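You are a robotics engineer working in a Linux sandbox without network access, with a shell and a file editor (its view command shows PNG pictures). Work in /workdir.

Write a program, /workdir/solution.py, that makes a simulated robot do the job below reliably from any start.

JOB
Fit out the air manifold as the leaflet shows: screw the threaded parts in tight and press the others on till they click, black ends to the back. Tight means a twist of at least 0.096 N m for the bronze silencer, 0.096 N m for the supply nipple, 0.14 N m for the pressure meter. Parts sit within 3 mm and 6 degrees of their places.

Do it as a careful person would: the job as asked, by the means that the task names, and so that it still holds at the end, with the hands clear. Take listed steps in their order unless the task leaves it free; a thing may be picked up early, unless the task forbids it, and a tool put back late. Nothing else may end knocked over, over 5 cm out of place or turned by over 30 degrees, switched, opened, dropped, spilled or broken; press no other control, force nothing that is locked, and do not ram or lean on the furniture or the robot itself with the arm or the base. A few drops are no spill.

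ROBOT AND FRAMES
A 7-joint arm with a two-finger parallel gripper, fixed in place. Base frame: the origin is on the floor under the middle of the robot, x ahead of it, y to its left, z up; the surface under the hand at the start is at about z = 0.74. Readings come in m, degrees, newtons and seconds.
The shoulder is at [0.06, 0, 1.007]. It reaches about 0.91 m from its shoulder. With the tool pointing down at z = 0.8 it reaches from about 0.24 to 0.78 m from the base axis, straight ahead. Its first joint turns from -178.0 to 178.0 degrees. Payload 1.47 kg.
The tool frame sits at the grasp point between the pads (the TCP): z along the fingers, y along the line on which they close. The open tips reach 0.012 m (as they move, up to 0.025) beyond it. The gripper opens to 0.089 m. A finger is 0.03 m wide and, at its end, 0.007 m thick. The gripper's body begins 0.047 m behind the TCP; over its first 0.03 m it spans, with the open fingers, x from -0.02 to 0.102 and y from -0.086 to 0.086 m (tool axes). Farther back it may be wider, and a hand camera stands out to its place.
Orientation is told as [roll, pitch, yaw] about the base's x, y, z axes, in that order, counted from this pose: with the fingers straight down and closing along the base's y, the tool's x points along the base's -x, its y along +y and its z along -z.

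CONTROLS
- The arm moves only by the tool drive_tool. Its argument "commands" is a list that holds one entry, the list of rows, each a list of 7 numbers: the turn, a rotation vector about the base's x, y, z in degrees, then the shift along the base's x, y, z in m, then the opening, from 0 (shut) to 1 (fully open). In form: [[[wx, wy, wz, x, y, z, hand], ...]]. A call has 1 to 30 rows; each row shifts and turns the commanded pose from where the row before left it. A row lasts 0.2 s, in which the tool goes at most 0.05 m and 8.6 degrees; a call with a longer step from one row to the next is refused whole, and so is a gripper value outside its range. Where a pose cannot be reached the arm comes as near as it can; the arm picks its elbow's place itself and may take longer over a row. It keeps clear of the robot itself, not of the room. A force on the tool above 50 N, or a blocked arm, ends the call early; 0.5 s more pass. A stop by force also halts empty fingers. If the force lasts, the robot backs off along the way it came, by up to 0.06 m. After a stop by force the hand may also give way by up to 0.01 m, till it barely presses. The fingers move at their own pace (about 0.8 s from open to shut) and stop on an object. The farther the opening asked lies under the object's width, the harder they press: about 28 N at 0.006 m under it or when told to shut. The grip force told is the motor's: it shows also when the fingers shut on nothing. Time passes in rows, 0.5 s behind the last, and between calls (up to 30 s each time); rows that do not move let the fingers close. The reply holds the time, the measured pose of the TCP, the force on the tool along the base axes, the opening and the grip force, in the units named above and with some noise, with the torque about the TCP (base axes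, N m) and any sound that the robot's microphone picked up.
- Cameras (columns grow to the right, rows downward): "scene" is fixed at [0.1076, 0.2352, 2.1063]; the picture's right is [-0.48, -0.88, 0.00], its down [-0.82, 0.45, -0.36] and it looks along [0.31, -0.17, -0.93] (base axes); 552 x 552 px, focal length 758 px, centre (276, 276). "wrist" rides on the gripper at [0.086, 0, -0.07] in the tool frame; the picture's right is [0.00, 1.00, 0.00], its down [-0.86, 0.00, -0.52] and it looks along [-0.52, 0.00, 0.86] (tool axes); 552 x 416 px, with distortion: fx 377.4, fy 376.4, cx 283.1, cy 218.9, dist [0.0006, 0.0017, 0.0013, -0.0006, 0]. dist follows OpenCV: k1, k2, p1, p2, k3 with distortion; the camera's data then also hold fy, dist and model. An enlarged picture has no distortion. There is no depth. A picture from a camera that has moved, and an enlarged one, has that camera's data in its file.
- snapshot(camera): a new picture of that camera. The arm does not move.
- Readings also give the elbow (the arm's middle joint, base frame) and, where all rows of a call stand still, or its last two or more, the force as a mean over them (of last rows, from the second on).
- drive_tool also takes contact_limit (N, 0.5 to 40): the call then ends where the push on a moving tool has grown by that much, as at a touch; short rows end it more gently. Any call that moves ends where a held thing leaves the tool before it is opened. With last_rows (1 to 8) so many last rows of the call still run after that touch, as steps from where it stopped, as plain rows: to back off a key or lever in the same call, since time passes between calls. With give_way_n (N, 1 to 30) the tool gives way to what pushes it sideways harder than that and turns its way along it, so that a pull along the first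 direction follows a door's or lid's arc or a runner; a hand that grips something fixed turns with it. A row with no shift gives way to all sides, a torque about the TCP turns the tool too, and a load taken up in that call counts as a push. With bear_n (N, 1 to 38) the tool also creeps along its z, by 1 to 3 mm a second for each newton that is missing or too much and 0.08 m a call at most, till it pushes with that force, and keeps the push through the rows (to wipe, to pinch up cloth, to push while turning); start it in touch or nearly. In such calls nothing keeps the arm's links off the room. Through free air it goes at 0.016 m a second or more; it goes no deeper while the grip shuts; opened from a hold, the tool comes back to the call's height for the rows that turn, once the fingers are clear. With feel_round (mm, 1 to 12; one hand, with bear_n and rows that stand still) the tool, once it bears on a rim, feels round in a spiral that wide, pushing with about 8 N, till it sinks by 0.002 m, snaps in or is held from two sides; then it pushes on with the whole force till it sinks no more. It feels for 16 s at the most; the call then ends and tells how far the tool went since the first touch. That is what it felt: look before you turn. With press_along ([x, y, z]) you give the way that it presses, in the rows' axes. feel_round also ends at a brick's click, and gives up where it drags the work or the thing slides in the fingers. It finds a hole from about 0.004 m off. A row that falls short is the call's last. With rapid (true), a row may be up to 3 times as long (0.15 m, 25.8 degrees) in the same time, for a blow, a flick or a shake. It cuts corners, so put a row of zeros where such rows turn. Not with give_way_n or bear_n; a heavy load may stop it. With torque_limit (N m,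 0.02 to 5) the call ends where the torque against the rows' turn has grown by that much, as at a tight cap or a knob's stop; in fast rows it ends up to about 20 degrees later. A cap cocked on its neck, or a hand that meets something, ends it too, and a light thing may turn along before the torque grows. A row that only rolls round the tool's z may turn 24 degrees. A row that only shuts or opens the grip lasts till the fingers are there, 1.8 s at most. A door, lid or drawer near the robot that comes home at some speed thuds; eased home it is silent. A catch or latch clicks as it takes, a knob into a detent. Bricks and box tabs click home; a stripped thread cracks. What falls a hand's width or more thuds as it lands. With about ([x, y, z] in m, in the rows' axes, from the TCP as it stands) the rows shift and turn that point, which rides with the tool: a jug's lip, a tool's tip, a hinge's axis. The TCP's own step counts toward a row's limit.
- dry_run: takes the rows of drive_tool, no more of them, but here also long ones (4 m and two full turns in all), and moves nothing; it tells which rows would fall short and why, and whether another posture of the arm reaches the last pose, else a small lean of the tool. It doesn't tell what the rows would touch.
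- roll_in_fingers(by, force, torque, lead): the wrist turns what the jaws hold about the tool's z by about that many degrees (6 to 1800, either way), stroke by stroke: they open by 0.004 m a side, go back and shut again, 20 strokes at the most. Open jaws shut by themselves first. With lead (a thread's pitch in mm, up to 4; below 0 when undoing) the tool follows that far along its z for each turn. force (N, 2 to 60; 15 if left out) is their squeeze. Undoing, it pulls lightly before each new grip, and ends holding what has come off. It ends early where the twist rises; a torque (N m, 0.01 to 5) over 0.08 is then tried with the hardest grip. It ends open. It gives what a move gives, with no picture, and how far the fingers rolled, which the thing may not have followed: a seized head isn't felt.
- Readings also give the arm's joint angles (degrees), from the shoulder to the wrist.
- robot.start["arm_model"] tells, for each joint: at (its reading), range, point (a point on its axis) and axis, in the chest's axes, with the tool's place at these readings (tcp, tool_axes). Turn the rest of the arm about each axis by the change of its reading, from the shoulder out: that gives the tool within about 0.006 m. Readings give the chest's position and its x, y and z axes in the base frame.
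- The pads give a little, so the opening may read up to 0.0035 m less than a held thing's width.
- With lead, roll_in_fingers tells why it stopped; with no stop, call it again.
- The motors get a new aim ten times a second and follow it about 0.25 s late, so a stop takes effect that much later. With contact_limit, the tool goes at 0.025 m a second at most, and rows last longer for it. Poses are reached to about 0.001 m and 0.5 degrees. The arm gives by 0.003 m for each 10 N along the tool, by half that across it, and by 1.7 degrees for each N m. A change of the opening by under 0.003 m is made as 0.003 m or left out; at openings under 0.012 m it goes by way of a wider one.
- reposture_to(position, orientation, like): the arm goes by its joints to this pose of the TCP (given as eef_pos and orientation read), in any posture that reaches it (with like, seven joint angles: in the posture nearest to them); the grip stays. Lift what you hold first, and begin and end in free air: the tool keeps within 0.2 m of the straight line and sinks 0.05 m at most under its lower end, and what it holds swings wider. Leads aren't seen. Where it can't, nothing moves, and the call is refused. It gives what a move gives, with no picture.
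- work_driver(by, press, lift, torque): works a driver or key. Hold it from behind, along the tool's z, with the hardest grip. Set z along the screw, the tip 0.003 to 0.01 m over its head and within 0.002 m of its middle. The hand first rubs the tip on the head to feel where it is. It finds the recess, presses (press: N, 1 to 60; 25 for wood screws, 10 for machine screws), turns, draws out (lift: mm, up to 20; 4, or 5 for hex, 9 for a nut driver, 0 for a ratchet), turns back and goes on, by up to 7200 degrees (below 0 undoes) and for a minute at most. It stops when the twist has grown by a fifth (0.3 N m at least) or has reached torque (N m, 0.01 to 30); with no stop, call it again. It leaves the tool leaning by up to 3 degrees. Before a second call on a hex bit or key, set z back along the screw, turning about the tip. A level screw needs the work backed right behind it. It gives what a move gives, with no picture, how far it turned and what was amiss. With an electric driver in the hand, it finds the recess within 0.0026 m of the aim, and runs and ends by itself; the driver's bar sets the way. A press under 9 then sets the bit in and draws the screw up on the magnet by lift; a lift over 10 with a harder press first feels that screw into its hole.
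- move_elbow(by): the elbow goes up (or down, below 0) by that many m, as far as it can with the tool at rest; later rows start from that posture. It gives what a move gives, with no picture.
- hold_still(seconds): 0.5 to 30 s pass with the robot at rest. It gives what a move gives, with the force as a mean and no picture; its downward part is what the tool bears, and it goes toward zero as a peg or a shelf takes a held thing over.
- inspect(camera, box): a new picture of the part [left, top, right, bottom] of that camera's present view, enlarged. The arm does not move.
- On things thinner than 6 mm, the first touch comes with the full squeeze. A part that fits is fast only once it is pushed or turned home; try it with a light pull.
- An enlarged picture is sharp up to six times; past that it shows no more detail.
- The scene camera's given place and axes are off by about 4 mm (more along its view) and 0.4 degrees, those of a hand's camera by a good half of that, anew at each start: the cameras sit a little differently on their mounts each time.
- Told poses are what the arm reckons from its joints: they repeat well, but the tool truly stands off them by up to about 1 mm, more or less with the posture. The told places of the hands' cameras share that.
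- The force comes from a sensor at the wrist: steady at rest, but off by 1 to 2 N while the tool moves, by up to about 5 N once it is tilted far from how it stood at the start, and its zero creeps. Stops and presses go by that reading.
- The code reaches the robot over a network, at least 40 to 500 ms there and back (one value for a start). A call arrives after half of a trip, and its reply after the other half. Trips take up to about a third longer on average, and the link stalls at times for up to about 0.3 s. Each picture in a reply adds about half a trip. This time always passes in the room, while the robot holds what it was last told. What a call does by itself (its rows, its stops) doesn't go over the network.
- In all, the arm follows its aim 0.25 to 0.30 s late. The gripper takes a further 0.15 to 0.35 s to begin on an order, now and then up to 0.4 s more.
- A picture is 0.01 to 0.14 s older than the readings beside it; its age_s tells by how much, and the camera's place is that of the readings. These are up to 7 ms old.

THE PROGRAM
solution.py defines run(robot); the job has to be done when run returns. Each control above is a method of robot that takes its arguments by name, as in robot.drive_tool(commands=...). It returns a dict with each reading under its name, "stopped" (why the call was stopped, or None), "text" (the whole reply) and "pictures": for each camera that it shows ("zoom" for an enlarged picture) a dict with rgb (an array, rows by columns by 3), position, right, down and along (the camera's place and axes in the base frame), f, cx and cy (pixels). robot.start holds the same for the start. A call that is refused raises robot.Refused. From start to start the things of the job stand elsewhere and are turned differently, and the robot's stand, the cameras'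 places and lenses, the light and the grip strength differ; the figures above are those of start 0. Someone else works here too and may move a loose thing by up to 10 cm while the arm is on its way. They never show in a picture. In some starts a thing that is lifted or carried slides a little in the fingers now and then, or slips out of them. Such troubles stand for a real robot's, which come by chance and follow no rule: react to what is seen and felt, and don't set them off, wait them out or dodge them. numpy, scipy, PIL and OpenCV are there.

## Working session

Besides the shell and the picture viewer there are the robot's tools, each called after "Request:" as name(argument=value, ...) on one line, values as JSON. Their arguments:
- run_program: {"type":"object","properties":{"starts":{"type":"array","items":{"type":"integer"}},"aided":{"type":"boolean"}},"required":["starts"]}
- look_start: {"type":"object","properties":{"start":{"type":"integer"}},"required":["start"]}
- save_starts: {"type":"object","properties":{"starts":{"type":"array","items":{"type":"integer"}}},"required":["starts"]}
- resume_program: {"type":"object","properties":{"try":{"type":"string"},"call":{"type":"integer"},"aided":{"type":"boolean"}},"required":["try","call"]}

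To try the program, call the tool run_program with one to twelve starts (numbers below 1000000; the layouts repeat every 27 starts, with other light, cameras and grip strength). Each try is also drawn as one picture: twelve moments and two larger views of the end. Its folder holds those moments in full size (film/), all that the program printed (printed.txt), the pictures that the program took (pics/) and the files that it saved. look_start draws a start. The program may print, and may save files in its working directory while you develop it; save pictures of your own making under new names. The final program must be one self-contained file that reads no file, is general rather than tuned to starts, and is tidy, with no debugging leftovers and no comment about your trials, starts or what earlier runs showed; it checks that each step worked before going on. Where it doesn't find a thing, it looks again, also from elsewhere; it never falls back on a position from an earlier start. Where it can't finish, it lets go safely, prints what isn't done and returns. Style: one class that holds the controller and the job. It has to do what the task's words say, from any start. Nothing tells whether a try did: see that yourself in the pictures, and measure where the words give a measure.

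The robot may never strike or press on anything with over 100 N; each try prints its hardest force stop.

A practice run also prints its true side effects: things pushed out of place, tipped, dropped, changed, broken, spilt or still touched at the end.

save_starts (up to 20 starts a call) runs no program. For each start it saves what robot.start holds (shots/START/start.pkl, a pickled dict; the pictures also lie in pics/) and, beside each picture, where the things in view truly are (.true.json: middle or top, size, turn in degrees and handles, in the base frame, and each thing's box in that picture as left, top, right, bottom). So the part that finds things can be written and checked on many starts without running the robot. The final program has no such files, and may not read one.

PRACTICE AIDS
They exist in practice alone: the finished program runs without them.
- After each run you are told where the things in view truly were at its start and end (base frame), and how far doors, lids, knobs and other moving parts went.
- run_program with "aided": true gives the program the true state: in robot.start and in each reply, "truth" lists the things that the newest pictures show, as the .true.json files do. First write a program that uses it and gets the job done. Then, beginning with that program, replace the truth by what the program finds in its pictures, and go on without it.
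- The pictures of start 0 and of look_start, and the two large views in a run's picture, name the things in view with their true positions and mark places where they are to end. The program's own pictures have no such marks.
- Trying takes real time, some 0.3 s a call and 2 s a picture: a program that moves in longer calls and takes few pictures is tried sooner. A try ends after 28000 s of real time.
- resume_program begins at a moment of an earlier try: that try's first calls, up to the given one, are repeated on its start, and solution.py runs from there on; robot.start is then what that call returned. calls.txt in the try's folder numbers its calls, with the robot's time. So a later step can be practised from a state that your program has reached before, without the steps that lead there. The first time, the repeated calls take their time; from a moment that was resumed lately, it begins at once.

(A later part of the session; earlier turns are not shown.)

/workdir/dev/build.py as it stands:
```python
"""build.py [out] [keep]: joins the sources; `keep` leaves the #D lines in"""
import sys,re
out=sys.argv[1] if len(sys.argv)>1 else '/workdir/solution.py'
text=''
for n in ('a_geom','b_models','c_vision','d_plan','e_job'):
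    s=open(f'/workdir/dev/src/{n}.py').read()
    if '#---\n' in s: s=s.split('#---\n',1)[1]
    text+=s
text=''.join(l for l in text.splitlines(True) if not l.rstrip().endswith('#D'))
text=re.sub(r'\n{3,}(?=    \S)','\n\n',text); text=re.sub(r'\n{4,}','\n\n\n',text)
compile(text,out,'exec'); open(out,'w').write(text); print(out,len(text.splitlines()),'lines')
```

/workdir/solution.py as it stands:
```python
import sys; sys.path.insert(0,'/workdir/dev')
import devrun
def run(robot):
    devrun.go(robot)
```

```bash
cd /workdir && python3 dev/build.py tmp/built.py && wc tmp/built.py && sed -n 1,420p tmp/built.py
```

```text
tmp/built.py 1609 lines
 1609 10962 90337 tmp/built.py
"""Fits out the air manifold: finds each part, stands it up if it lies, and screws or presses it home."""
from types import SimpleNamespace as Record

import cv2
import numpy as np
from scipy.sparse import csr_matrix
from scipy.spatial import cKDTree
from scipy.spatial.transform import Rotation

MM = 0.001
X, Y, Z = np.eye(3)
FINGERS_DOWN = np.diag([-1.0, 1.0, -1.0])
FULL_OPENING = 0.0889
CAMERA_PLACE = np.array([0.086, 0.0, -0.07])
CAMERA_AXES = np.array([[0.0, 1.0, 0.0], [-0.8548, 0.0, -0.5189], [-0.5189, 0.0, 0.8548]]).T


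# ---------------------------------------------------------------- poses (4 x 4, also stacked)

def unit(v):
    return v / np.linalg.norm(v, axis=-1, keepdims=True).clip(1e-9)


def pose(place=(0, 0, 0), axes=np.eye(3)):
    place, axes = np.asarray(place, float), np.asarray(axes, float)
    out = np.zeros(np.broadcast_shapes(place.shape[:-1], axes.shape[:-2]) + (4, 4))
    out[..., :3, :3], out[..., :3, 3], out[..., 3, 3] = axes, place, 1
    return out


def turn(axis, degrees):
    vectors = np.radians(np.asarray(degrees, float))[..., None] * axis
    return pose(axes=Rotation.from_rotvec(vectors).as_matrix())


def inverse(frame):
    axes = np.swapaxes(frame[..., :3, :3], -1, -2)
    return pose(-(axes @ frame[..., :3, 3:])[..., 0], axes)


def carry(frame, points):
    return np.asarray(points) @ frame[:3, :3].T + frame[:3, 3]


def raised(frame, height):
    return pose(np.multiply.outer(height, Z)) @ frame


def turn_between(first, second):
    """The rotation vector, in degrees about the base's axes, that leads from one pose to another."""
    return Rotation.from_matrix(second[:3, :3] @ first[:3, :3].T).as_rotvec(degrees=True)


def angle(a, b):
    return np.degrees(np.arccos(np.clip(np.sum(unit(a) * unit(b), axis=-1), -1, 1)))


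def axes_along(z, y):
    z = unit(z)
    x = unit(np.cross(y, z))
    return np.stack([x, np.cross(z, x), z], axis=-1)


def nudge(step):
    """A small motion given as three shifts and three turns in radians."""
    step = np.asarray(step)
    return pose(step[..., :3], Rotation.from_rotvec(step[..., 3:]).as_matrix())


# ---------------------------------------------------------------- solids
# A solid is a prism: its frame, and three half sizes plus a radius that rounds it about its z.

def box(x0, x1, y0, y1, z0, z1):
    low, high = np.array([x0, y0, z0]) * MM, np.array([x1, y1, z1]) * MM
    return pose((low + high) / 2)[None], np.append(np.abs(high - low) / 2, 0)[None]


def rod(diameter, z0, z1, x=0, y=0):
    return pose(np.array([x, y, (z0 + z1) / 2]) * MM)[None], np.array([[0, 0, z1 - z0, diameter]]) * MM / 2


def joined(solids):
    frames, sizes = zip(*solids)
    return np.concatenate(frames, axis=-3), np.concatenate(sizes)


def placed(frame, solids, margin=0.0):
    sizes = solids[1]
    round_ = sizes[:, 3:] > 0
    return frame[..., None, :, :] @ solids[0], sizes + margin * np.where(round_, [0, 0, 1, 1], [1, 1, 1, 0])


def extent(axes, sizes, directions):
    local = directions @ axes
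    return (np.abs(local) @ sizes[..., :3, None])[..., 0] + sizes[..., 3:] * np.hypot(local[..., 0], local[..., 1])


def clearance(moving, fixed, enough=0.02):
    """For each of many placings of the moving solids, their least distance to the fixed ones."""
    (frames, sizes), (fixed_frames, fixed_sizes) = moving, fixed
    frames = frames.reshape((-1,) + frames.shape[-3:])
    half, fixed_half = (s[:, :3] + s[:, 3:] * [1, 1, 0] for s in (sizes, fixed_sizes))
    offsets = frames[:, :, None, :3, 3] - fixed_frames[:, :3, 3]
    local = np.einsum('nkmi,mij->nkmj', offsets, fixed_frames[:, :3, :3], optimize=True)
    outside = local - local.clip(-fixed_half, fixed_half)
    near = np.linalg.norm(outside, axis=-1) < np.linalg.norm(half, axis=1)[:, None] + enough
    n, k, m = np.nonzero(near)
    a, b, offset = frames[n, k, :3, :3], fixed_frames[m, :3, :3], offsets[n, k, m]
    rows_a, rows_b = a.transpose(0, 2, 1), b.transpose(0, 2, 1)
    radial = [offset - r[:, 2] * np.sum(offset * r[:, 2], axis=1, keepdims=True) for r in (rows_a, rows_b)]
    directions = unit(np.concatenate([rows_a, rows_b, np.cross(rows_a[:, :, None], rows_b[:, None]).reshape(-1, 9, 3),
                                      np.stack(radial + [(b @ outside[n, k, m, :, None])[..., 0]], axis=1)], axis=1))
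    gaps = (np.abs(directions @ offset[..., None])[..., 0]
            - extent(a, sizes[k], directions) - extent(b, fixed_sizes[m], directions))
    gaps[np.linalg.norm(directions, axis=-1) < 0.5] = -1
    least = np.full(len(frames), enough)
    np.minimum.at(least, n, gaps.max(axis=1))
    return least


def tip_reach(opening):
    """How far the fingertips stand beyond the TCP; the fingers swing forward as they close."""
    return np.sqrt(0.055 ** 2 - (opening / 2 - 0.009) ** 2) - 0.030


def finger_solids(opening, closing_to=None):
    """The fingers and their linkage, with the room that they sweep in closing."""
    inner = opening if closing_to is None else closing_to
    y0, y1, tip = inner / 2 / MM, opening / 2 / MM, tip_reach(inner) / MM
    return joined(solid for s in (1, -1) for solid in (
        box(-15.5, 15.5, s * y0, s * (y1 + 7), tip - 43, tip),
        box(-9, 9, s * y1, s * (y1 + 14.5), tip - 43, tip - 9.5),
        box(-13, 13, s * y1, s * (y1 + 24), tip - 60, tip - 39),
        box(-11, 11, s * y1, s * (y1 + 42), -100, tip - 54)))


PALM = joined([box(-23, 23, -56, 56, -80, -45), box(-41, 41, -58, 58, -152, -72), box(-62, -35, -26, 26, -140, -82),
               box(68, 118, -20, 20, -108, -56), box(35, 90, -10, 10, -135, -85), rod(104, -320, -150)])


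# ---------------------------------------------------------------- the arm

def arm_from(start):
    """The arm's axes in the base frame, and a table of postures that seeds the inverse kinematics."""
    model = start['arm_model']
    chest = pose(start['chest position'], np.transpose(start['chest axes']))
    axes = unit(np.array(model['axis']) @ chest[:3, :3].T)
    low, high = np.radians(model['range']).T
    low, high = np.maximum(low + 0.17, np.radians([-120, -80, -180, 34, -180, -75, -180])), high - 0.17
    high[[0, 3, 5]] = np.radians([120, 150, 120])
    arm = Record(zero=np.radians(model['at']), low=low, high=high, axes=axes, points=carry(chest, model['point']),
                 cross=np.array([np.cross(np.eye(3), axis) for axis in axes]),
                 tool=chest @ pose(model['tcp'], Rotation.from_matrix(np.transpose(model['tool_axes'])).as_matrix()))
    postures = np.random.default_rng(0).uniform(low, high, (200000, 7)) * [0.8, 1, 0.1, 1, 1, 1, 1]
    tools = np.concatenate([forward(arm, chunk)[0] for chunk in np.split(postures, 20)])
    useful = (tools[:, 2, 2] < 0.2) & (tools[:, 0, 3] > 0.1) & (np.abs(tools[:, 2, 3] - 0.95) < 0.35)
    arm.postures, arm.tree = postures[useful], cKDTree(pose_key(tools[useful]))
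    return arm


def pose_key(tools):
    return np.hstack([tools[:, :3, 3], 0.15 * tools[:, :3, 1], 0.3 * tools[:, :3, 2]])


def forward(arm, postures):
    """The tool's pose, and a point and the axis of every joint, for each posture."""
    count = len(postures)
    axes, shift = np.tile(np.eye(3), (count, 1, 1)), np.zeros((count, 3))
    points, directions = np.empty((2, count, 7, 3))
    change = (postures - arm.zero)[:, :, None, None]
    turns = np.eye(3) + np.sin(change) * arm.cross + (1 - np.cos(change)) * (arm.cross @ arm.cross)
    for j in range(7):
        points[:, j], directions[:, j] = axes @ arm.points[j] + shift, axes @ arm.axes[j]
        axes = axes @ turns[:, j]
        shift = points[:, j] - axes @ arm.points[j]
    return pose(shift, axes) @ arm.tool, points, directions


def follow(arm, goals, postures, rounds=10, relax=0):
    """Postures near the given ones that reach the goals, and whether they do.

    The first `relax` rounds also draw the elbow up and the joints away from their stops."""
    for step in range(rounds):
        tools, points, directions = forward(arm, postures)
        twist = np.cross(tools[:, :3, :3], goals[:, :3, :3], axis=1).sum(axis=2) / 2
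        error = np.hstack([goals[:, :3, 3] - tools[:, :3, 3], 0.25 * twist])[..., None]
        columns = np.concatenate([np.cross(directions, tools[:, None, :3, 3] - points), 0.25 * directions], axis=2)
        rows = columns.transpose(0, 2, 1)
        drift = np.zeros_like(postures)
        if step < relax:
            drift -= 0.4 * (postures - postures.clip(arm.low + 0.25, arm.high - 0.25))
            drift[:, 2] -= 0.3 * postures[:, 2]
        damping = (1e-3 if step < relax else 3e-5) * np.eye(6)
        change = (columns @ np.linalg.solve(rows @ columns + damping, error - rows @ drift[..., None]))[..., 0] + drift
        change *= np.minimum(1, 0.5 / np.abs(change).max(axis=1, keepdims=True).clip(1e-9))
        postures = (postures + change).clip(arm.low, arm.high)
    facing = np.sum(tools[:, :3, :3] * goals[:, :3, :3], axis=(1, 2)) > 2
    return postures, facing & (np.linalg.norm(error[..., 0], axis=1) < 0.0004)


def strain(arm, postures):
    """How awkward postures are: elbow swung aside, joints near their stops, arm stretched or wrist straight."""
    near_stop = np.abs(postures - postures.clip(arm.low + 0.3, arm.high - 0.3)).sum(axis=1)
    return (0.6 * np.abs(postures[:, 2]) + 3 * near_stop + 0.15 * np.abs(postures[:, 4]) + 2 * (1 - postures[:, 3]).clip(0)
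            + 4 * (0.45 - np.abs(postures[:, 5])).clip(0) + 0.5 * (postures[:, 5] < 0))


def link_solids(arm, postures):
    """The upper arm, the forearm and the wrist's housing."""
    _, points, directions = forward(arm, postures)
    frames = [pose((points[:, a] + points[:, b]) / 2, axes_along(points[:, b] - points[:, a], directions[:, 3]))
              for a, b in ((1, 3), (3, 5))]
    frames.append(pose(points[:, 5], axes_along(directions[:, 5], directions[:, 4])))
    return np.stack(frames, axis=1), np.array([[0, 0, 0.2, 0.1], [0, 0, 0.175, 0.09], [0, 0, 0.095, 0.06]])


# ---------------------------------------------------------------- what things look like (sizes in mm)

def turned(colour, diameters, heights, x=0, y=0, sides=20):
    """A convex piece round an upright axis; the diameters are taken over its corners."""
    diameters, heights = np.broadcast_arrays(diameters, heights)
    turns = np.arange(sides) * 2 * np.pi / sides
    circle = np.stack([np.cos(turns), np.sin(turns), 0 * turns], axis=1) / 2
    mean = np.average(diameters[1:] + diameters[:-1], weights=np.diff(heights)) / 2
    return Record(colour=colour, rings=np.array([circle * d + [x, y, z] for d, z in zip(diameters, heights)]) * MM,
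                  solid=rod(mean * np.cos(np.pi / sides / 2), heights[0], heights[-1], x, y))


def slab(colour, x0, x1, y0, y1, z0, z1):
    rings = np.array([[[x0, y0, z], [x1, y0, z], [x1, y1, z], [x0, y1, z]] for z in (z0, z1)]) * MM
    return Record(colour=colour, rings=rings, solid=box(x0, x1, y0, y1, z0, z1))


def hole(diameter, x, y, z=0):
    return turned('shade', diameter, (z - 0.05, z + 0.05), x, y, sides=16)


def model(spacing, *pieces):
    """Points along the edges of convex pieces, each with its direction and the two faces that meet there."""
    samples = []
    for number, piece in enumerate(pieces):
        rings, onward = piece.rings, np.roll(piece.rings, -1, axis=1)
        sides = unit(np.cross(unit(onward - rings)[1:], unit(np.diff(rings, axis=0))))
        up = np.broadcast_to(Z, sides[:1].shape)
        for edges in ((rings, onward, np.concatenate([-up, sides]), np.concatenate([sides, up])),
                      (rings[:-1], rings[1:], sides, np.roll(sides, 1, axis=1))):
            for a, b, face, other in zip(*(part.reshape(-1, 3) for part in edges)):
                length = np.linalg.norm(b - a)
                count = int(length / (spacing * MM) + 1) * (length > 0.4 * MM)
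                samples += [[*(a + (b - a) * (k + 0.5) / count), *unit(b - a), *face, *other, length / count, number]
                            for k in range(count)]
    samples = np.array(samples)
    corners = np.concatenate([piece.rings.reshape(-1, 3) for piece in pieces])
    numbers = samples[:, 13].astype(int)
    creased = np.array([piece.colour in ('metal', 'grey') and piece.rings.shape[1] <= 6 for piece in pieces])
    return Record(points=samples[:, :3], tangents=samples[:, 3:6], faces=samples[:, 6:12].reshape(-1, 2, 3),
                  lengths=samples[:, 12], piece=numbers, creased=creased[numbers], corners=corners,
                  colours=np.array([piece.colour for piece in pieces]), solids=joined(p.solid for p in pieces),
                  middle=(corners.min(axis=0) + corners.max(axis=0)) / 2, size=np.ptp(corners, axis=0).max())


STATIONS = {'red': 63, 'green': 21, 'blue': -21, 'white': -63}
THREADED_HOLES = {'meter': [(-30, 122)], 'silencer': [(37, -110), (-37, -110)], 'nipple': [(0, -141)]}
CAP_STEM = (34, 120)
WIDE_HOLES = [(27, 74), (27, 28), (27, -14), (27, -70)]
NARROW_HOLES = [(-27, 72), (-27, 26), (-27, -20), (-27, -66)]

MANIFOLD = model(
    7, slab('white', -55, 55, -86, 86, -32, 0), slab('metal', -55, 55, -158, -86, -32, 0),
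    slab('metal', -55, 55, 86, 152, -32, 0), slab('metal', -62, 62, -181, 175, -36, -32),
    turned('metal', 10, (0, 12), *CAP_STEM, sides=12),
    *[slab(colour, -23, -15, y - 13, y + 13, 0, 0.05) for colour, y in STATIONS.items() if colour != 'white'],
    *[turned('brass', d, (0, 5.5), x, y, sides=12) for y in STATIONS.values() for d, x in ((8.1, 2), (5.1, 38))],
    *[hole(10.4, -38, y) for y in STATIONS.values()],
    *[hole(12.2, x, y) for holes in THREADED_HOLES.values() for x, y in holes])
HOLDER = model(7, slab('white', -50, 50, -96, 96, -18, 0), *[hole(12.9, x, y) for x, y in WIDE_HOLES],
               *[hole(11, x, y) for x, y in NARROW_HOLES])
LEAFLET = model(15, slab('white', 0, 3, -210, 210, 0, 305))


def thread(colour):
    return turned(colour, (10, 11.5, 11.5), (-9, -8, 0), sides=16)


def valve_model(colour):
    return model(3.5, slab(colour, -31, 31, -12, 12, 0, 29.9), slab('black', 5.5, 30, -10.7, 10.7, 29.9, 47.6),
                 slab('white', -20.1, 20.1, 12, 12.1, 13.4, 24.6), slab('white', -20.1, 20.1, -12.1, -12, 13.4, 24.6),
                 turned('yellow', 6, (29.9, 32), x=-19.7, sides=8), turned('metal', 8, (47.6, 50), x=18, sides=8))


MODELS = dict(
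    meter=model(3, turned('black', (37, 40, 40, 37), (9, 10.5, 27.6, 29.1), sides=28),
                turned('white', 35.7, (29.1, 29.2), sides=28), turned('brass', 15, (0, 9), sides=12), thread('brass')),
    silencer=model(2, turned('brass', 22, (0, 11.5), sides=6), turned('brass', (17.4, 13.6, 10.6), (11.5, 34.2, 35.7)),
                   thread('brass')),
    nipple=model(2, turned('metal', 22, (0, 12), sides=6), turned('metal', 12.5, (12, 21), sides=16),
                 turned('metal', 9.2, (21, 26), sides=16), turned('metal', (11, 11, 9), (26, 33.7, 34.7), sides=16),
                 thread('metal')),
    cap=model(3, turned('orange', (29.8, 29.8, 26.4), (0, 21.8, 24), sides=24), hole(11, 0, 0)),
    red=valve_model('red'), green=valve_model('green'), blue=valve_model('blue'),
    blank=model(3, slab('grey', -31, 31, -12, 12, 0, 17.9), slab('black', 16, 28, -10, 10, 17.9, 18),
                hole(8.6, -18, 0), hole(5.6, 18, 0)),
    fitting=model(2, turned('black', (14, 15.9, 15.9, 14), (0, 1, 15.4, 16.4)), turned('blue', 14, (16.4, 21)),
                  turned('metal', (8.5, 10.1, 10.1), (-9.4, -8.2, 0), sides=16)),
    stopper=model(2, turned('brass', (13.6, 16, 16, 13.6), (0, 1.2, 16.6, 17.8)),
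                  turned('brass', (7, 10, 10), (-10.2, -8.7, 0), sides=16)))


# ---------------------------------------------------------------- how the parts lie, are held and are fitted

# How much of a part's outline a picture must confirm. Bare metal mirrors the mat, and plain shapes match by chance.
LEAST_SHARE = 0.45
LEAST_SHARES = dict(nipple=0.33, cap=0.55, blank=0.55, stopper=0.55)


def grip(axis, width, *spans, charge=0):
    """A way to close the fingers on a part: along that axis, or across a round one, with points for the pads to cover."""
    lines = [np.linspace(low, high, 1 if low == high else 5 if axis is not None else 8) for low, high in spans]
    points = np.array(np.meshgrid(*lines)).reshape(3, -1).T * MM
    return Record(axis=axis, width=width * MM, least=(width - 5) * MM, points=points, centre=points.mean(axis=0), charge=charge)


def kind_of(name, patch, rests, sides, grips, crown, lead, stem=0, torque=None):
    """A kind of part. `patch` is the colour to look out for, with its radius and its height on the part.

    `sides` are the directions that may point up when it is laid down, `crown` is the point to press on,
    and `lead` tells how far above its seat the part stands when it misses its hole."""
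    shape, (colour, radius, height) = MODELS[name], patch
    rests = raised(np.array(rests), -(np.array(rests)[:, 2, :3] @ shape.corners.T).min(axis=1))
    return Record(name=name, shape=shape, colour=colour, radius=radius * MM, anchor=height * MM * Z, rests=rests,
                  sides=np.array(sides), grips=grips, round=grips[0].axis is None, crown=np.array(crown) * MM, lead=lead * MM,
                  stem=stem * MM, torque=torque, least_share=LEAST_SHARES.get(name, LEAST_SHARE))


def round_kind(name, patch, tilts, bands, top, stem=0, torque=None):
    """A round part that rests at these tilts, at the first of them when it lies on its side.

    `bands` maps the diameters by which it can be held to the heights between which they lie."""
    middle = (top - stem) / 2
    grips = [grip(None, diameter, (0, 0), (0, 0), band) for diameter, band in bands.items()]
    grips.append(grip(Z, top + stem, (-3, 3), (-3, 3), (middle, middle), charge=1.5))
    sides = turn(Z, np.arange(0, 360, 5))[:, :3, :3] @ turn(Y, -tilts[0])[:3, 2]
    rests = [turn(Y, tilt) @ turn(Z, 30) for tilt in tilts]
    return kind_of(name, patch, rests, sides, grips, (0, 0, top), stem or 12, stem, torque)


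def block_kind(name, patch, height, crown, tallest, more_rests=()):
    """A valve or the blanking plate; `tallest` tells how high it is at its black end."""
    rests = [turn(X, roll) for roll in (0, 90, -90, 180)] + [turn(Y, 90), turn(Y, -90), *more_rests]
    grips = [grip(Y, 24, (-14, 14), (0, 0), (3, height - 3)), grip(X, 62, (0, 0), (-9, 9), (3, height - 3)),
             grip(Z, tallest, (12, 22), (-4, 4), (tallest / 2, tallest / 2), charge=1.5)]
    return kind_of(name, patch, rests, (Y, -Y), grips, crown, 7.8)


KINDS = {part.name: part for part in (
    *[block_kind(colour, (colour, 9, 16), 30, (5.5, 0, 47.6), 50, [turn(Y, -25) @ turn(X, 180)])
      for colour in ('red', 'green', 'blue')],
    round_kind('cap', ('orange', 9, 12), (90, 0, 180), {30: (2, 22)}, 24),
    round_kind('silencer', ('brass', 6, 13), (97, 180, 0), {22: (0.5, 11.5), 16: (18, 34)}, 36, stem=9, torque=0.096),
    round_kind('stopper', ('yellow', 5, 7), (90, 180, 0), {16: (1, 17)}, 18, stem=10),
    round_kind('fitting', ('blue', 2.2, 18), (90, 180, 0), {16: (1, 16)}, 21, stem=10),
    round_kind('meter', ('grey', 11, 19), (90, 0, 53, 180), {40: (10, 28)}, 29, stem=9, torque=0.14),
    block_kind('blank', ('white', 8, 9), 18, (0, 0, 18), 18),
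    round_kind('nipple', ('grey', 4, 9), (90, 180, 0), {22: (0.5, 11.5)}, 35, stem=9, torque=0.096))}

STEPS = [(name, *place) for name, places in THREADED_HOLES.items() for place in places] + [('cap', *CAP_STEM)] + [
    ('blank' if colour == 'white' else colour, 20, y) for colour, y in STATIONS.items()] + [
    ('stopper' if colour == 'white' else 'fitting', -38, y) for colour, y in STATIONS.items()]

MANIFOLD_SOLIDS = joined([box(-55, 55, -158, 152, -36, 0), box(-62, 62, -181, 175, -36, -32), rod(10, 0, 12, *CAP_STEM),
                          *[rod(10, -32, -29, x, y) for x in (-52, 52) for y in (-171, 165)],
                          box(-3, 41, -68, 68, 0, 7)])
MANIFOLD_TOP = Record(x=(-55, 55), y=(-158, 152), z=0, holes=[step[1:] for step in STEPS])
MANIFOLD_NOOKS = [*[Record(x=(-62, 62), y=ledge, z=-32, holes=[]) for ledge in ((-181, -168), (162, 175))],
                  *[Record(x=side, y=(-181, 175), z=-36, holes=[]) for side in ((-76, -65), (65, 76))]]
HOLDER_SOLIDS = box(-50, 50, -96, 96, -18, 0)
HOLDER_TOP = Record(x=(-50, 50), y=(-96, 96), z=0, holes=WIDE_HOLES + NARROW_HOLES)
LEAFLET_LEAN = turn(Y, 29)
LEAFLET_SOLIDS = joined([placed(LEAFLET_LEAN, box(-2, 20, -212, 212, 0, 307)), box(70, 200, -212, 212, 0, 110),
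                         box(130, 170, -212, 212, 0, 220)])


# ---------------------------------------------------------------- pictures

MAT_COLOUR = np.array([70.0, 84.0, 75.0])
HUES = dict(red=(2, 14, 0.17), orange=(34, 12, 0.22), brass=(66, 26, 0.2), yellow=(77, 14, 0.4),
            green=(142, 16, 0.31), blue=(245, 28, 0.15))
CUBE = np.array(np.meshgrid([-1, 1], [-1, 1], [-1, 1])).reshape(3, -1).T
NOTHING = np.zeros((0, 4, 4)), np.zeros((0, 4))


def ramp(values, zero, one):
    return np.clip((values - zero) / (one - zero), 0, 1)


def tones(rgb):
    """Brightness, redness and yellowness."""
    red, green, blue = np.moveaxis(rgb, -1, 0)
    value = np.maximum(np.maximum(red, green), blue)
    return value, (red - green) / (value + 12), (green - blue) / (value + 12)


def likeness(colour, rgb):
    """From 0 to 1, how well pixels pass for a colour."""
    value, a, b = tones(rgb)
    strength = np.hypot(a, b)
    if colour in HUES:
        hue, width, least = HUES[colour]
        off = np.abs((np.degrees(np.arctan2(b, a)) - hue + 180) % 360 - 180)
        return ramp(off, 1.5 * width, width) * ramp(strength, 0.75 * least, 1.25 * least)
    if colour == 'mat':
        return ramp(-a, 0.04, 0.08) * ramp(b, -0.08, -0.02)
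    neutral = ramp(strength, 0.2, 0.12) * ramp(-a, 0.11, 0.05)
    if colour == 'white':
        return neutral * ramp(value, 65, 115)
    if colour == 'black':
        return np.maximum(neutral * ramp(value, 105, 70), ramp(value, 28, 18))
    return neutral if colour == 'grey' else np.maximum(neutral, 0.6 * ramp(strength, 0.4, 0.3))
```

```bash
cd /workdir && cat dev/lt.sh; ls runs | tail -30; sed -n 420,900p tmp/built.py
```

```text
#!/bin/bash
# usage: lt.sh run start t0 t1 ; env G = grep -v pattern
awk -v a=$3 -v b=$4 '{ if ($1+0>0) t=$1+0; if (t>=a && t<=b) print }' /workdir/runs/$1_start$2/out.txt | sed "s/; the commanded pose is now the measured one//; s/the tool went since the first touch/went/; s/stopped in row [0-9]*: it sank and bears again, or is held from two sides/SANK/; s/, /,/g; s/  */ /g; s/stopped: the twist at the wrist rose to the torque asked for/TIGHT/; s/; trying again//" | grep -v -E "${G:-^$}" | cut -c1-${W:-170}
019_start6
020_start39
020_start40
020_start41
021_start27
021_start28
021_start29
021_start36
021_start37
021_start42
021_start43
021_start44
021_start50
021_start51
021_start52
021_start53
022_start29
023_start29
024_start30
024_start31
024_start32
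024_start33
024_start34
024_start35
024_start38
024_start45
024_start46
024_start47
024_start48
024_start49

def contrast(colour, inner, outer):
    """How much two sets of pixels differ, for an edge with that colour on its inner side."""
    red, green, blue = np.moveaxis(outer - inner, -1, 0)
    light = (red + green + blue) / 3
    change = np.sqrt(0.3 * light ** 2 + 2 * (red - green) ** 2 + (green - blue) ** 2)
    return change * (light > 0) if colour == 'shade' else change


def edge_evidence(colour, inner, outer):
    level = (tones(inner)[0] + tones(outer)[0]) / 2
    alike = 0 if colour in ('shade', 'metal', 'grey') else likeness(colour, outer)
    return likeness(colour, inner) * (1 - 0.5 * alike) * ramp(contrast(colour, inner, outer) / (level + 20), 0.03, 0.16)


def mat_gains(pictures):
    """The factors that give the bench mat, which fills most of a wide picture, its usual colour."""
    pixels = np.concatenate([picture['rgb'][::4, ::4].reshape(-1, 3) for picture in pictures]).astype(float)
    return MAT_COLOUR / np.median(pixels[pixels[:, 1] > 1.08 * pixels[:, 0]], axis=0)


def view_of(picture, gains, mount=np.eye(4), hand=None):
    """A picture with its camera; `mount` corrects the camera's told place and `hand` is what blocks its sight."""
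    axes = Rotation.from_matrix(np.transpose([picture['right'], picture['down'], picture['along']])).as_matrix()
    focal, centre = np.array([picture['f'], picture.get('fy', picture['f'])]), np.array([picture['cx'], picture['cy']]) - 0.5
    rgb = picture['rgb']
    if picture.get('dist') is not None:
        matrix = np.array([[focal[0], 0, centre[0]], [0, focal[1], centre[1]], [0, 0, 1]])
        rgb = cv2.undistort(rgb, matrix, np.array(picture['dist']))
    rgb = cv2.GaussianBlur(np.float32(rgb * gains), (0, 0), 0.7)
    return Record(rgb=rgb, frame=pose(picture['position'], axes) @ mount, focal=focal, centre=centre, hand=hand)


def project(view, points):
    local = (points - view.frame[:3, 3]) @ view.frame[:3, :3]
    return local[..., :2] / local[..., 2:].clip(0.01) * view.focal + view.centre


def rays(view, pixels):
    flat = (pixels - view.centre) / view.focal
    return np.concatenate([flat, np.ones_like(flat[..., :1])], axis=-1) @ view.frame[:3, :3].T


def on_level(view, pixel, heights):
    ray = rays(view, np.asarray(pixel, float))
    return view.frame[:3, 3] + ray * ((heights - view.frame[2, 3]) / ray[..., 2])[..., None]


def in_picture(view, pixels, border=2):
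    return np.all((pixels > border) & (pixels < np.array(view.rgb.shape[1::-1]) - 1 - border), axis=-1)


def first_hits(eyes, points, solids):
    """How far in front of each point the line of sight enters each solid; minus infinity where it misses it."""
    frames, sizes = solids
    axes = np.float32(frames[:, :3, :3].transpose(1, 2, 0).reshape(3, -1))
    start = (np.float32(points) @ axes).reshape(len(points), 3, -1) - np.float32(inverse(frames)[:, :3, 3].T * -1)
    way = (np.float32(unit(points - eyes)) @ axes).reshape(start.shape) + np.float32(1e-9)
    half, radius = np.float32(sizes[:, :3] + sizes[:, 3:] * [1, 1, 0]).T, np.float32(sizes[:, 3])
    middle, span = -start / way, half / np.abs(way)
    enter, leave = (middle - span).max(axis=1), (middle + span).min(axis=1)
    flat = way[:, 0] ** 2 + way[:, 1] ** 2
    middle = -(start[:, 0] * way[:, 0] + start[:, 1] * way[:, 1]) / flat
    square = middle ** 2 - (start[:, 0] ** 2 + start[:, 1] ** 2 - radius ** 2) / flat
    span = np.where(radius > 0, np.sqrt(square.clip(0)), np.inf)
    enter, leave = np.maximum(enter, middle - span), np.minimum(leave, middle + span)
    return np.where(enter < leave, -enter, -np.inf)


def in_sight(view, points, others=None):
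    """Which points lie in the picture, with neither the hand nor the other solids before them."""
    seen = in_picture(view, project(view, points))
    for solids in (view.hand, others):
        if solids is not None and seen.any():
            seen[seen] = first_hits(view.frame[:3, 3], points[seen], solids).max(axis=1) < 0.7 * MM
    return seen


def outline(shape, frames, view):
    """For each pose of a model, the edge points that show as a border of their colour.

    Returns the pose's and the point's number, the point in the base frame, and the direction out of its piece."""
    eyes = (inverse(frames) @ view.frame[:, 3])[:, :3]
    facing = [eyes @ face.T > np.sum(face * shape.points, axis=1) for face in shape.faces.transpose(1, 0, 2)]
    crease = facing[0] & facing[1] & shape.creased
    which, index = np.nonzero((facing[0] != facing[1]) | crease)
    points, own = shape.points[index], shape.piece[index]
    out = unit(np.cross(points - eyes[which], shape.tangents[index]))
    out[np.sum(out * shape.faces[index].sum(axis=1), axis=1) < 0] *= -1
    hits = first_hits(eyes[which], points + 0.3 * MM * out, shape.solids)
    hits[np.arange(len(own)), own] = -np.inf
    merges = (shape.colours[:, None] == shape.colours)[own] & (hits > -np.inf) & ~shape.creased[index, None]
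    keep = ~np.any(merges | (hits > 1.2 * MM), axis=1)
    which, axes = which[keep], frames[which[keep], :3, :3]
    return which, index[keep], (axes @ points[keep, :, None])[..., 0] + frames[which, :3, 3], (axes @ out[keep, :, None])[..., 0]


def sample(rgb, pixels):
    return cv2.remap(rgb, *np.float32(np.moveaxis(pixels, -1, 0)), cv2.INTER_LINEAR, borderMode=cv2.BORDER_REPLICATE)


def find_edges(shape, frame, view, reach, others=None):
    """Looks across the model's outline, up to `reach` either way, for the edges that the picture shows."""
    _, index, points, out = outline(shape, frame[None], view)
    seen = in_sight(view, points, others)
    if seen.sum() < 5:
        return None
    index, points, out = index[seen], points[seen], out[seen]
    pixel = np.linalg.norm(points - view.frame[:3, 3], axis=1) / view.focal[0]
    pitch = np.maximum(reach / 6, 0.6 * pixel)
    steps = np.arange(-9, 10)
    profile = sample(view.rgb, project(view, points[:, None] + (pitch[:, None] * steps)[..., None] * out[:, None]))
    evidence, slope = np.zeros((2, len(points), 13))
    colours = shape.colours[shape.piece[index]]
    for colour in set(colours):
        rows = profile[colours == colour]
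        evidence[colours == colour] = edge_evidence(colour, rows[:, :-6], rows[:, 6:])
        slope[colours == colour] = contrast(colour, rows[:, 2:-4], rows[:, 4:-2])
    inner = slope[:, 1:-1]
    peaks = (inner >= slope[:, :-2]) & (inner > slope[:, 2:])
    merit = peaks * evidence[:, 1:-1] * np.sqrt(inner / slope.max(axis=1, keepdims=True).clip(1e-6))
    best = (merit * np.exp(-(steps[4:-4] / 6) ** 2)).argmax(axis=1)
    before, top, after = (slope[np.arange(len(points)), best + k] for k in range(3))
    offsets = (best - 5 + (0.5 * (after - before) / (2 * top - before - after).clip(1e-6)).clip(-0.5, 0.5)) * pitch
    return Record(points=points, out=out, offsets=offsets, pitch=pitch, index=index,
                  merit=merit[np.arange(len(points)), best], lengths=shape.lengths[index])


def fit(shape, frame, views, spread, reaches=(3, 2, 1.2, 0.8), axes=np.eye(3), others=None, calibrate=False):
    """Moves a model till its outline lies on the pictures' edges.

    `spread` tells how far it may be off along and about the given axes (mm, degrees). With `calibrate` the
    camera's mount is corrected as well. Returns the pose, the share and the length of the outline that is
    confirmed, that length less a charge for the rest, and the mount's correction."""
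    units = np.repeat([MM, np.radians(1)], 3)
    prior = (np.append(spread, np.repeat([3, 0.4], 3) if calibrate else np.full(6, 1e-4)) * np.tile(units, 2)) ** -2.0
    total, mount, length, whole = np.zeros(12), np.eye(4), 0.0, 1e-9
    for reach in reaches:
        centre, rows, found = carry(frame, shape.middle), [], []
        for view in views:
            view = Record(**{**vars(view), 'frame': view.frame @ mount})
            edges = find_edges(shape, frame, view, reach * MM, others)
            if edges:
                found.append(edges)
                rows.append(np.hstack([edges.out @ axes, np.cross(edges.points - centre, edges.out) @ axes,
                                       -edges.out @ view.frame[:3, :3], np.zeros_like(edges.out)]))
                rows[-1][:, 9:] = -np.cross(edges.points - view.frame[:3, 3], edges.out) @ view.frame[:3, :3]
        if not found:
            break
        rows = np.concatenate(rows)
        offsets, pitch, merit, lengths = (np.concatenate([getattr(edges, name) for edges in found])
                                          for name in ('offsets', 'pitch', 'merit', 'lengths'))
        weights = merit / (pitch + 0.1 * MM) ** 2 * min(1, 30 * len(found) / len(rows))
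        step = np.zeros(12)
        for scale in (4, 2.5, 1.5, 1.5):
            robust = weights / (1 + ((offsets - rows @ step) / (scale * pitch)) ** 2) ** 2
            step = np.linalg.solve(rows.T @ (rows * robust[:, None]) + np.diag(prior),
                                   rows.T @ (robust * offsets) - prior * total)
        total += step
        about = pose(centre, axes)
        frame, mount = about @ nudge(step[:6]) @ inverse(about) @ frame, mount @ nudge(step[6:])
        confirmed = ramp(merit, 0.1, 0.5) * ramp(np.abs(offsets - rows @ step) / np.maximum(pitch, 0.25 * MM), 3, 1.5)
        length, whole = confirmed @ lengths, lengths.sum()
    return Record(frame=frame, share=length / whole, length=length, gain=length - 0.35 * whole, mount=mount)


def guesses(shape, frames, view, slack, count=3):
    """The likeliest few of many poses of a model, each moved level by up to `slack` to where it suits best."""
    middle = carry(frames[0], shape.middle)
    scale = view.focal[0] / np.linalg.norm(middle - view.frame[:3, 3])
    step = max(1.0, 0.025 * shape.size * scale)
    play = int(slack * scale / step + 1)
    half = int(1.1 * shape.size * scale / step) + play
    corner = project(view, middle) - half * step
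    blurred = cv2.blur(view.rgb, (int(step) | 1,) * 2)
    grid = np.moveaxis(np.mgrid[:2 * half + 1, :2 * half + 1][::-1], 0, -1) * step + corner
    shifted = np.array([sample(blurred, grid + 1.5 * step * np.array([np.cos(way), np.sin(way)]))
                        for way in np.arange(12) * np.pi / 6])
    seen = in_sight(view, on_level(view, grid[::3, ::3].reshape(-1, 2), middle[2])).reshape(len(grid[::3]), -1)
    seen = cv2.resize(np.float32(seen), grid.shape[:2], interpolation=cv2.INTER_NEAREST)
    names, numbers = np.unique(shape.colours, return_inverse=True)
    maps = np.array([(edge_evidence(name, np.roll(shifted, 6, axis=0), shifted) - 0.35) * seen for name in names], np.float32)
    windows = np.lib.stride_tricks.sliding_window_view(maps, (2 * play + 1,) * 2, axis=(2, 3))
    which, index, points, out = outline(shape, frames, view)
    pixels = project(view, points)
    across = project(view, points + MM * out) - pixels
    way = np.rint(np.arctan2(across[:, 1], across[:, 0]) * 6 / np.pi).astype(int) % 12
    column, row = np.rint((pixels - corner) / step - play).astype(int).clip(0, windows.shape[2] - 1).T
    votes = windows[numbers[shape.piece[index]], way, row, column].reshape(len(which), -1)
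    scores = csr_matrix((np.float32(shape.lengths[index]), (which, np.arange(len(which)))), (len(frames), len(which))) @ votes
    chosen = []
    for k in np.argsort(-scores.max(axis=1)):
        if all(np.abs(frames[k, :3, :3] - other[:3, :3]).max() > 0.4 for other in chosen):
            centre = carry(frames[k], shape.middle)
            shift = (np.array(divmod(scores[k].argmax(), 2 * play + 1))[::-1] - play) * step
            chosen.append(pose(on_level(view, project(view, centre) + shift, centre[2]) - centre) @ frames[k])
            if len(chosen) == count:
                break
    return chosen


def spots(view, colour, radius, level, others=None):
    """The pixels at the middle of patches of a colour that are at least about that large, off the known solids."""
    size = radius * view.focal[0] / np.linalg.norm(on_level(view, view.centre, level) - view.frame[:3, 3])
    shrink = max(1.0, size / 2.5)
    small = cv2.resize(view.rgb, None, fx=1 / shrink, fy=1 / shrink, interpolation=cv2.INTER_AREA)
    mask = np.float32(likeness(colour, small))
    for frame, sizes in zip(*joined([solids for solids in (view.hand, others) if solids is not None] + [NOTHING])):
        corners = carry(frame, CUBE * (sizes[:3] + sizes[3] * np.array([0.9, 0.9, 0])))
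        if np.any((corners - view.frame[:3, 3]) @ view.frame[:3, 2] > 0.02):
            cv2.fillConvexPoly(mask, cv2.convexHull(np.int32(project(view, corners) / shrink)), 0)
    cover = sum(weight * cv2.GaussianBlur(mask, (0, 0), width * size / shrink, borderType=cv2.BORDER_CONSTANT)
                for weight, width in ((1, 0.8), (0.3, 2)))
    rows, columns = np.nonzero((cover > 0.42) & (cover == cv2.dilate(cover, np.ones((9, 9)))))
    pixels = (np.stack([columns, rows], axis=1)[np.argsort(-cover[rows, columns])] + 0.5) * shrink - 0.5
    apart = [k for k, pixel in enumerate(pixels) if np.all(np.linalg.norm(pixels[:k] - pixel, axis=1) > 1.5 * size)]
    return pixels[apart]


def poses_at(view, pixel, rests, anchor, yaw_step):
    """The resting poses, turned every way, with the anchor point where that pixel shows it."""
    frames = (turn(Z, np.arange(0, 360, yaw_step))[:, None] @ rests).reshape(-1, 4, 4)
    anchors = (frames @ np.append(anchor, 1))[:, :3]
    return pose(on_level(view, pixel, anchors[:, 2]) - anchors) @ frames


def find_fixture(shape, views, rest, colour, radius, anchor, slack):
    """The best match for a large thing that stands on the bench."""
    fits, coarse = [], shape.size / MM / 25
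    for view in views:
        for pixel in spots(view, colour, radius, carry(rest, anchor)[2])[:5]:
            if within_reach(on_level(view, pixel, carry(rest, anchor)[2]), 1.2):
                rough = guesses(shape, poses_at(view, pixel, rest[None], anchor, 4), view, slack, 1)[0]
                frames = poses_at(view, project(view, carry(rough, anchor)), rest[None], anchor, 4)
                fits += [fit(shape, frame, [view], (30, 30, 3, 0.3, 0.3, 8), (coarse, coarse / 2, 3))
                         for frame in guesses(shape, frames, view, slack / 3, 2)]
    fits = [fit(shape, found.frame, views, (9, 9, 5, 0.3, 0.3, 3), (9, 6, 4))
            for found in sorted(fits, key=lambda found: -found.gain)[:4]]
    return max(fits, key=lambda found: found.gain, default=None)


def within_reach(point, distance=1.0):
    return point[0] > 0.15 and np.hypot(point[0], point[1]) < distance


def match_part(kind, view, pixel, level, others):
    """The best few fits of a part that rests on that level, about where the pixel shows it."""
    frames = poses_at(view, pixel, raised(kind.rests, level), kind.anchor, 7.5)
    return [fit(kind.shape, frame, [view], (4, 4, 1, 2, 2, 6), (3, 1.5, 1), others=others)
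            for frame in guesses(kind.shape, frames, view, 0.4 * kind.shape.size)]


def bench_outline(views, level):
    """The polygon round all that the pictures show of the bench mat."""
    points = []
    for view in views:
        mask = cv2.erode(np.uint8(likeness('mat', cv2.blur(view.rgb, (5, 5))) > 0.9), np.ones((7, 7)))
        patches = cv2.findContours(mask, cv2.RETR_EXTERNAL, cv2.CHAIN_APPROX_SIMPLE)[0]
        if patches:
            points.append(on_level(view, max(patches, key=cv2.contourArea)[:, 0], level))
    return cv2.convexHull(np.float32(np.concatenate(points)[:, :2]))


def inside(polygon, point):
    return cv2.pointPolygonTest(polygon, (float(point[0]), float(point[1])), True)


def find_parts(kinds, views, level, bench, others):
    """The parts of these kinds that the pictures show on the bench, apart from the known solids."""
    found, known = [], placed(np.eye(4), others, 2 * MM)
    for kind in kinds:
        for view in views:
            masked = known
            for pixel in spots(view, kind.colour, kind.radius, level + 0.01, known):
                point = on_level(view, pixel, level + 0.012)
                if within_reach(point) and inside(bench, point) > 0.02 and (
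                        masked is known or in_sight(view, point[None], known)[0]):
                    best = max(match_part(kind, view, pixel, level, others), key=lambda match: match.gain)
                    solids = placed(best.frame, kind.shape.solids)
                    if best.gain > 0.3 * kind.shape.size and clearance(solids, others)[0] > -6 * MM:
                        overall = fit(kind.shape, best.frame, views, (2, 2, 1, 1, 1, 3), (2, 1.5), others=others)
                        found.append(Record(kind=kind, frame=best.frame, floor=level, gain=best.gain + overall.gain))
                        if best.share > 0.75 and best.gain > 1.4 * kind.shape.size:
                            known = joined([known, solids])
    return found


def find_on_top(kinds, view, fixture, face, others):
    """The parts of these kinds that a picture shows on a level face of a fixture, or in its holes."""
    found, floor = [], fixture[2, 3] + face.z * MM
    for kind in kinds:
        lines = [np.linspace(low, high, int((high - low) * MM / (0.7 * kind.shape.size)) + 2) for low, high in (face.x, face.y)]
        points = carry(fixture, np.array(np.meshgrid(*lines, face.z + 10)).reshape(3, -1).T * MM)
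        matches = [match for pixel in project(view, points[in_sight(view, points)])
                   for match in match_part(kind, view, pixel, floor, others)]
        matches += [fit(kind.shape, site_on(fixture, *place) @ turn(Z, yaw), [view], (1.5, 1.5, 0.7, 2, 2, 15), (3, 1.5, 1),
                        others=others) for place in face.holes for yaw in (0, 30) if kind.stem]
        found += [Record(kind=kind, frame=match.frame, floor=floor, gain=1.5 * match.gain) for match in matches
                  if match.share > kind.least_share + 0.1 and match.gain > 0.5 * kind.shape.size]
    return found


def site_on(fixture, x, y):
    return fixture @ pose([x * MM, y * MM, 0])


def solids_of(part, margin=0.0):
    return placed(part.frame, part.kind.shape.solids, margin)


def distinct(found, wanted):
    """The matches that explain the most, no two in the same room and no more of a kind than are wanted."""
    kept, wanted = [], list(wanted)
    for match in sorted(found, key=lambda match: -match.gain):
        if match.kind.name in wanted and all(clearance(solids_of(match), solids_of(other))[0] > -4 * MM for other in kept):
            kept.append(match)
            wanted.remove(match.kind.name)
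    return kept


# ---------------------------------------------------------------- choosing grasps and places

LEANS = np.array([0, 12, -12, 25, -25, 35, -35, 45, -45, 53, -53, 59, -59, 64, -64])
HOVER = 0.04
TIP_GAP = 1.3 * MM


def reach(arm, goals, near, seeds=3):
    """For each goal the easiest posture that reaches it, and how awkward that is; infinite where there is none."""
    index = arm.tree.query(pose_key(goals), seeds)[1]
    postures, reached = follow(arm, np.repeat(goals, seeds, axis=0), arm.postures[index.ravel()], 14, 8)
    costs = np.where(reached, strain(arm, postures) + 0.08 * np.abs(postures - near).sum(axis=1), np.inf)
    best = costs.reshape(-1, seeds).argmin(axis=1) + seeds * np.arange(len(goals))
    return postures[best], costs[best]


def hand_room(tools, opening, closed, level, obstacles):
    """The room that the hand leaves to the obstacles; the palm must also stay well off the bench."""
    bench = box(0, 2000, -2000, 2000, 0, level / MM)
    palm = clearance(placed(tools, PALM), joined([obstacles, bench])) - 4 * MM
    return np.minimum(palm, clearance(placed(tools, finger_solids(opening, closed)), obstacles, 0.006))


def arm_room(arm, postures, level, obstacles):
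    return clearance(link_solids(arm, postures), joined([obstacles, box(250, 2000, -2000, 2000, 0, level / MM)]))


def hand_axes(grip, frame):
    """The ways to turn the hand so that it closes on a part by this grip and comes from above, more or less."""
    if grip.axis is None:
        lying = abs(frame[2, 2]) < 0.97
        first = unit(np.cross(frame[:3, 2], Z if lying else X))
        closings = turn(frame[:3, 2], np.arange(0, 360, 180 if lying else 15))[:, :3, :3] @ first
    else:
        closings = np.outer([1, -1], frame[:3, :3] @ grip.axis)
    closings = closings[np.abs(closings[:, 2]) < 0.65]
    down = axes_along(closings * closings[:, 2:] - Z, closings)
    return (down[:, None] @ turn(Y, LEANS)[:, :3, :3]).reshape(-1, 3, 3)


def roughly(kind, frame):
    """The kind as it is taken only to be set down elsewhere: from any side, whichever way the part lies."""
    grips, corners = [], kind.shape.corners
    for axis in turn(Z, np.arange(0, 180, 7.5))[:, :3, 0] @ frame[:3, :3]:
        along = corners @ axis
        centre = kind.shape.middle + axis * ((along.min() + along.max()) / 2 - axis @ kind.shape.middle)
        grips.append(Record(axis=axis, width=np.ptp(along), least=8 * MM, points=centre + 2 * MM * CUBE, centre=centre,
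                            charge=30 * np.ptp(along)))
    return Record(**{**vars(kind), 'grips': [grip for grip in grips if grip.width < FULL_OPENING - 12 * MM],
                     'sides': frame[2:3, :3]})


def top_in_hand(kind, purpose, axes):
    """For hands turned so on the part, the part's direction that ends on top, and whether the hand can do that."""
    tops = kind.sides if purpose == 'lay' else Z[None]
    steep = -axes[:, :, 2] @ tops.T
    top = tops[(steep - 3 * np.abs(axes[:, :, 1] @ tops.T)).argmax(axis=1)]
    steep, level = -np.sum(axes[:, :, 2] * top, axis=1), np.abs(np.sum(axes[:, :, 1] * top, axis=1))
    return top, (steep > (0.997 if purpose == 'fit' else 0.38)) & (level < 0.2)


def grasp_places(kind, grip, frame, axes, purpose, floor):
    """Where the fingers may sit for each turn of the hand: the TCP, a cost and the turn's number.

    The pads should cover much of the grip, and the fingertips must clear the ground both here and at the goal."""
    local = frame[:3, :3].T @ axes
    top = top_in_hand(kind, purpose, local)[0]
    sideways = np.arange(-14, 15, 2) if purpose != 'fit' else np.array([0] if kind.round else [0, -3, 3])
    aside, bite = (values[None] * MM for values in np.meshgrid(sideways, np.arange(-6, 22, 0.5), indexing='ij'))
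    across, along = (((grip.points - grip.centre) @ local[..., None, k])[:, None, None, :, 0] for k in (0, 2))
    depth = np.minimum(14 * MM - np.abs(across - aside[..., None]), 15 * MM - np.abs(bite[..., None] - along - 16 * MM))
    cover = ramp(depth, 0, 2 * MM).mean(axis=-1)

    def lowest_tip(up):
        x, y, z = (up[:, None] @ local)[:, 0].T[..., None, None]
        return (up @ grip.centre)[:, None, None] + aside * x + bite * z - 15 * MM * abs(x) - (grip.width / 2 + 0.01) * abs(y)

    here = frame[2, 3] + lowest_tip(np.tile(frame[2, :3], (len(axes), 1))) - floor
    there = lowest_tip(top) - ((top @ kind.shape.corners.T).min(axis=1)[:, None, None] if purpose == 'lay' else 0)
    least = 2.5 * MM if purpose == 'fit' else -5 * MM if purpose == 'stand' and kind.stem else TIP_GAP
    costs = (6 * (0.8 - cover).clip(0) + 150 * (TIP_GAP - there).clip(0) + 100 * (3 * MM - here).clip(0)
             + np.abs(aside) * (150 if purpose == 'fit' else 20) + 10 * np.abs(bite - 8 * MM))
    costs[(cover < 0.27) | (there < least)] = np.inf
    options = []
    for step in (0, 4 * MM, 8 * MM):
        allowed = np.where(here > TIP_GAP + step, costs, np.inf)
        turn_, column = np.nonzero(np.isfinite(allowed.min(axis=2)))
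        options.append(np.stack([turn_, column, allowed.argmin(axis=2)[turn_, column]], axis=1))
    turn_, column, row = np.unique(np.concatenate(options), axis=0).T
    places = (carry(frame, grip.centre) + axes[turn_, :, 0] * aside[0, column, row, None]
              + axes[turn_, :, 2] * (bite[0, column, row, None] - tip_reach(grip.width)))
    return places, costs[turn_, column, row], turn_


def grasps(arm, near, kind, frame, purpose, floor, level, obstacles):
    """The ways to take a part for a purpose ('fit', 'stand' or 'lay'), the best first."""
    found = []
    solids = placed(frame, kind.shape.solids)
    for grip in kind.grips[:1 if purpose == 'fit' and kind.round else None]:
        wider = (2 * solids[1][:, 3] > grip.width + 2 * MM) & (grip.axis is None)
        axes = hand_axes(grip, frame)
        axes = axes[top_in_hand(kind, purpose, frame[:3, :3].T @ axes)[1]]
        if not len(axes):
            continue
        tools = pose(carry(frame, grip.centre) - 0.017 * axes[:, :, 2], axes)
        postures, awkward = reach(arm, raised(tools, HOVER), near)
        fine = np.isfinite(awkward) & follow(arm, tools, postures, 4)[1] & (arm_room(arm, postures, level + HOVER, obstacles) > 0)
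        if not fine.any():
            continue
        places, costs, number = grasp_places(kind, grip, frame, axes[fine], purpose, floor)
        costs += awkward[fine][number] + grip.charge
        order = np.argsort(costs)[:700]
        tools, costs, number = pose(places[order], axes[fine][number[order]]), costs[order], number[order]
        for slack in (12 * MM, 6 * MM):
            room = hand_room(tools, grip.width + slack, grip.width, level, obstacles)
            free = (room > 1.2 * MM) & (clearance(placed(tools, PALM), solids) > 5 * MM)
            free &= clearance(placed(tools, finger_solids(grip.width)), (solids[0][wider], solids[1][wider])) > MM
            total = costs + 200 * (4 * MM - room).clip(0) + 60 * (12 * MM - slack)
            for k in (min(np.flatnonzero(free & (number == n)), key=total.__getitem__) for n in set(number[free])):
                found.append(Record(tool=tools[k], hand=inverse(frame) @ tools[k], width=grip.width, least=grip.least,
                                    opening=grip.width + slack, posture=postures[fine][number[k]], cost=total[k]))
    return sorted(found, key=lambda grasp: grasp.cost)


def goals_at(kind, purpose, hand, sites):
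    """The poses in which a part, held so, could be left at the sites, and the sites' numbers."""
    rest = np.eye(4)
    if purpose == 'lay':
        top = top_in_hand(kind, purpose, hand[None, :3, :3])[0][0]
        rest = inverse(pose(axes=axes_along(top, np.cross(top, [0.3, 0.4, 0.9]))))
        rest = pose(-np.append(carry(rest, kind.shape.middle)[:2], carry(rest, kind.shape.corners)[:, 2].min())) @ rest
    yaws = [0] if purpose == 'fit' and not kind.round else np.arange(0, 360, 15 if len(sites) < 5 else 30)
    goals = (sites[:, None] @ turn(Z, yaws) @ rest).reshape(-1, 4, 4)
    return goals, np.repeat(np.arange(len(sites)), len(yaws))


def tips_below(tools, width, heights):
    """By how much the hand has to stay above these poses for its fingertips to clear surfaces at those heights."""
    corners = np.array([[x, y, tip_reach(width), 1] for x in (-0.0155, 0.0155) for y in (-width / 2 - 0.01, width / 2 + 0.01)])
    return (heights + TIP_GAP - (tools[..., 2, :] @ corners.T).min(axis=-1)).clip(0)


def placings(arm, near, kind, purpose, hand, width, sites, level, obstacles):
    """The ways to put down a part that is held so at one of the sites, the best first."""
    goals, site = goals_at(kind, purpose, hand, sites)
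    tools = goals @ hand
    early = tips_below(tools, width, sites[site, 2, 3])
    room = hand_room(raised(tools, early + (3 * MM if purpose != 'fit' else 0)), width + 6 * MM, None, level, obstacles)
    vacant = clearance(placed(raised(goals, kind.lead + 2 * MM), kind.shape.solids), obstacles, MM) > 0
    free = np.flatnonzero(vacant & (room > MM))
    if not len(free):
        return []
    postures, costs = reach(arm, raised(tools[free], 0.025), near, 2)
    costs[~follow(arm, tools[free], postures, 4)[1] | (arm_room(arm, postures, level + 0.025, obstacles) < 0)] = np.inf
    costs += 150 * (4 * MM - room[free]).clip(0) + 0.05 * site[free]
    if purpose == 'lay':
        costs += 0.03 * (angle(-goals[free, :3, 2], goals[free, :3, 3] * [1, 1, 0]) - 30).clip(0)
    return [Record(frame=goals[free[k]], site=sites[site[free[k]]], posture=postures[k], cost=costs[k], early=early[free[k]])
            for k in np.argsort(costs) if np.isfinite(costs[k])]
```

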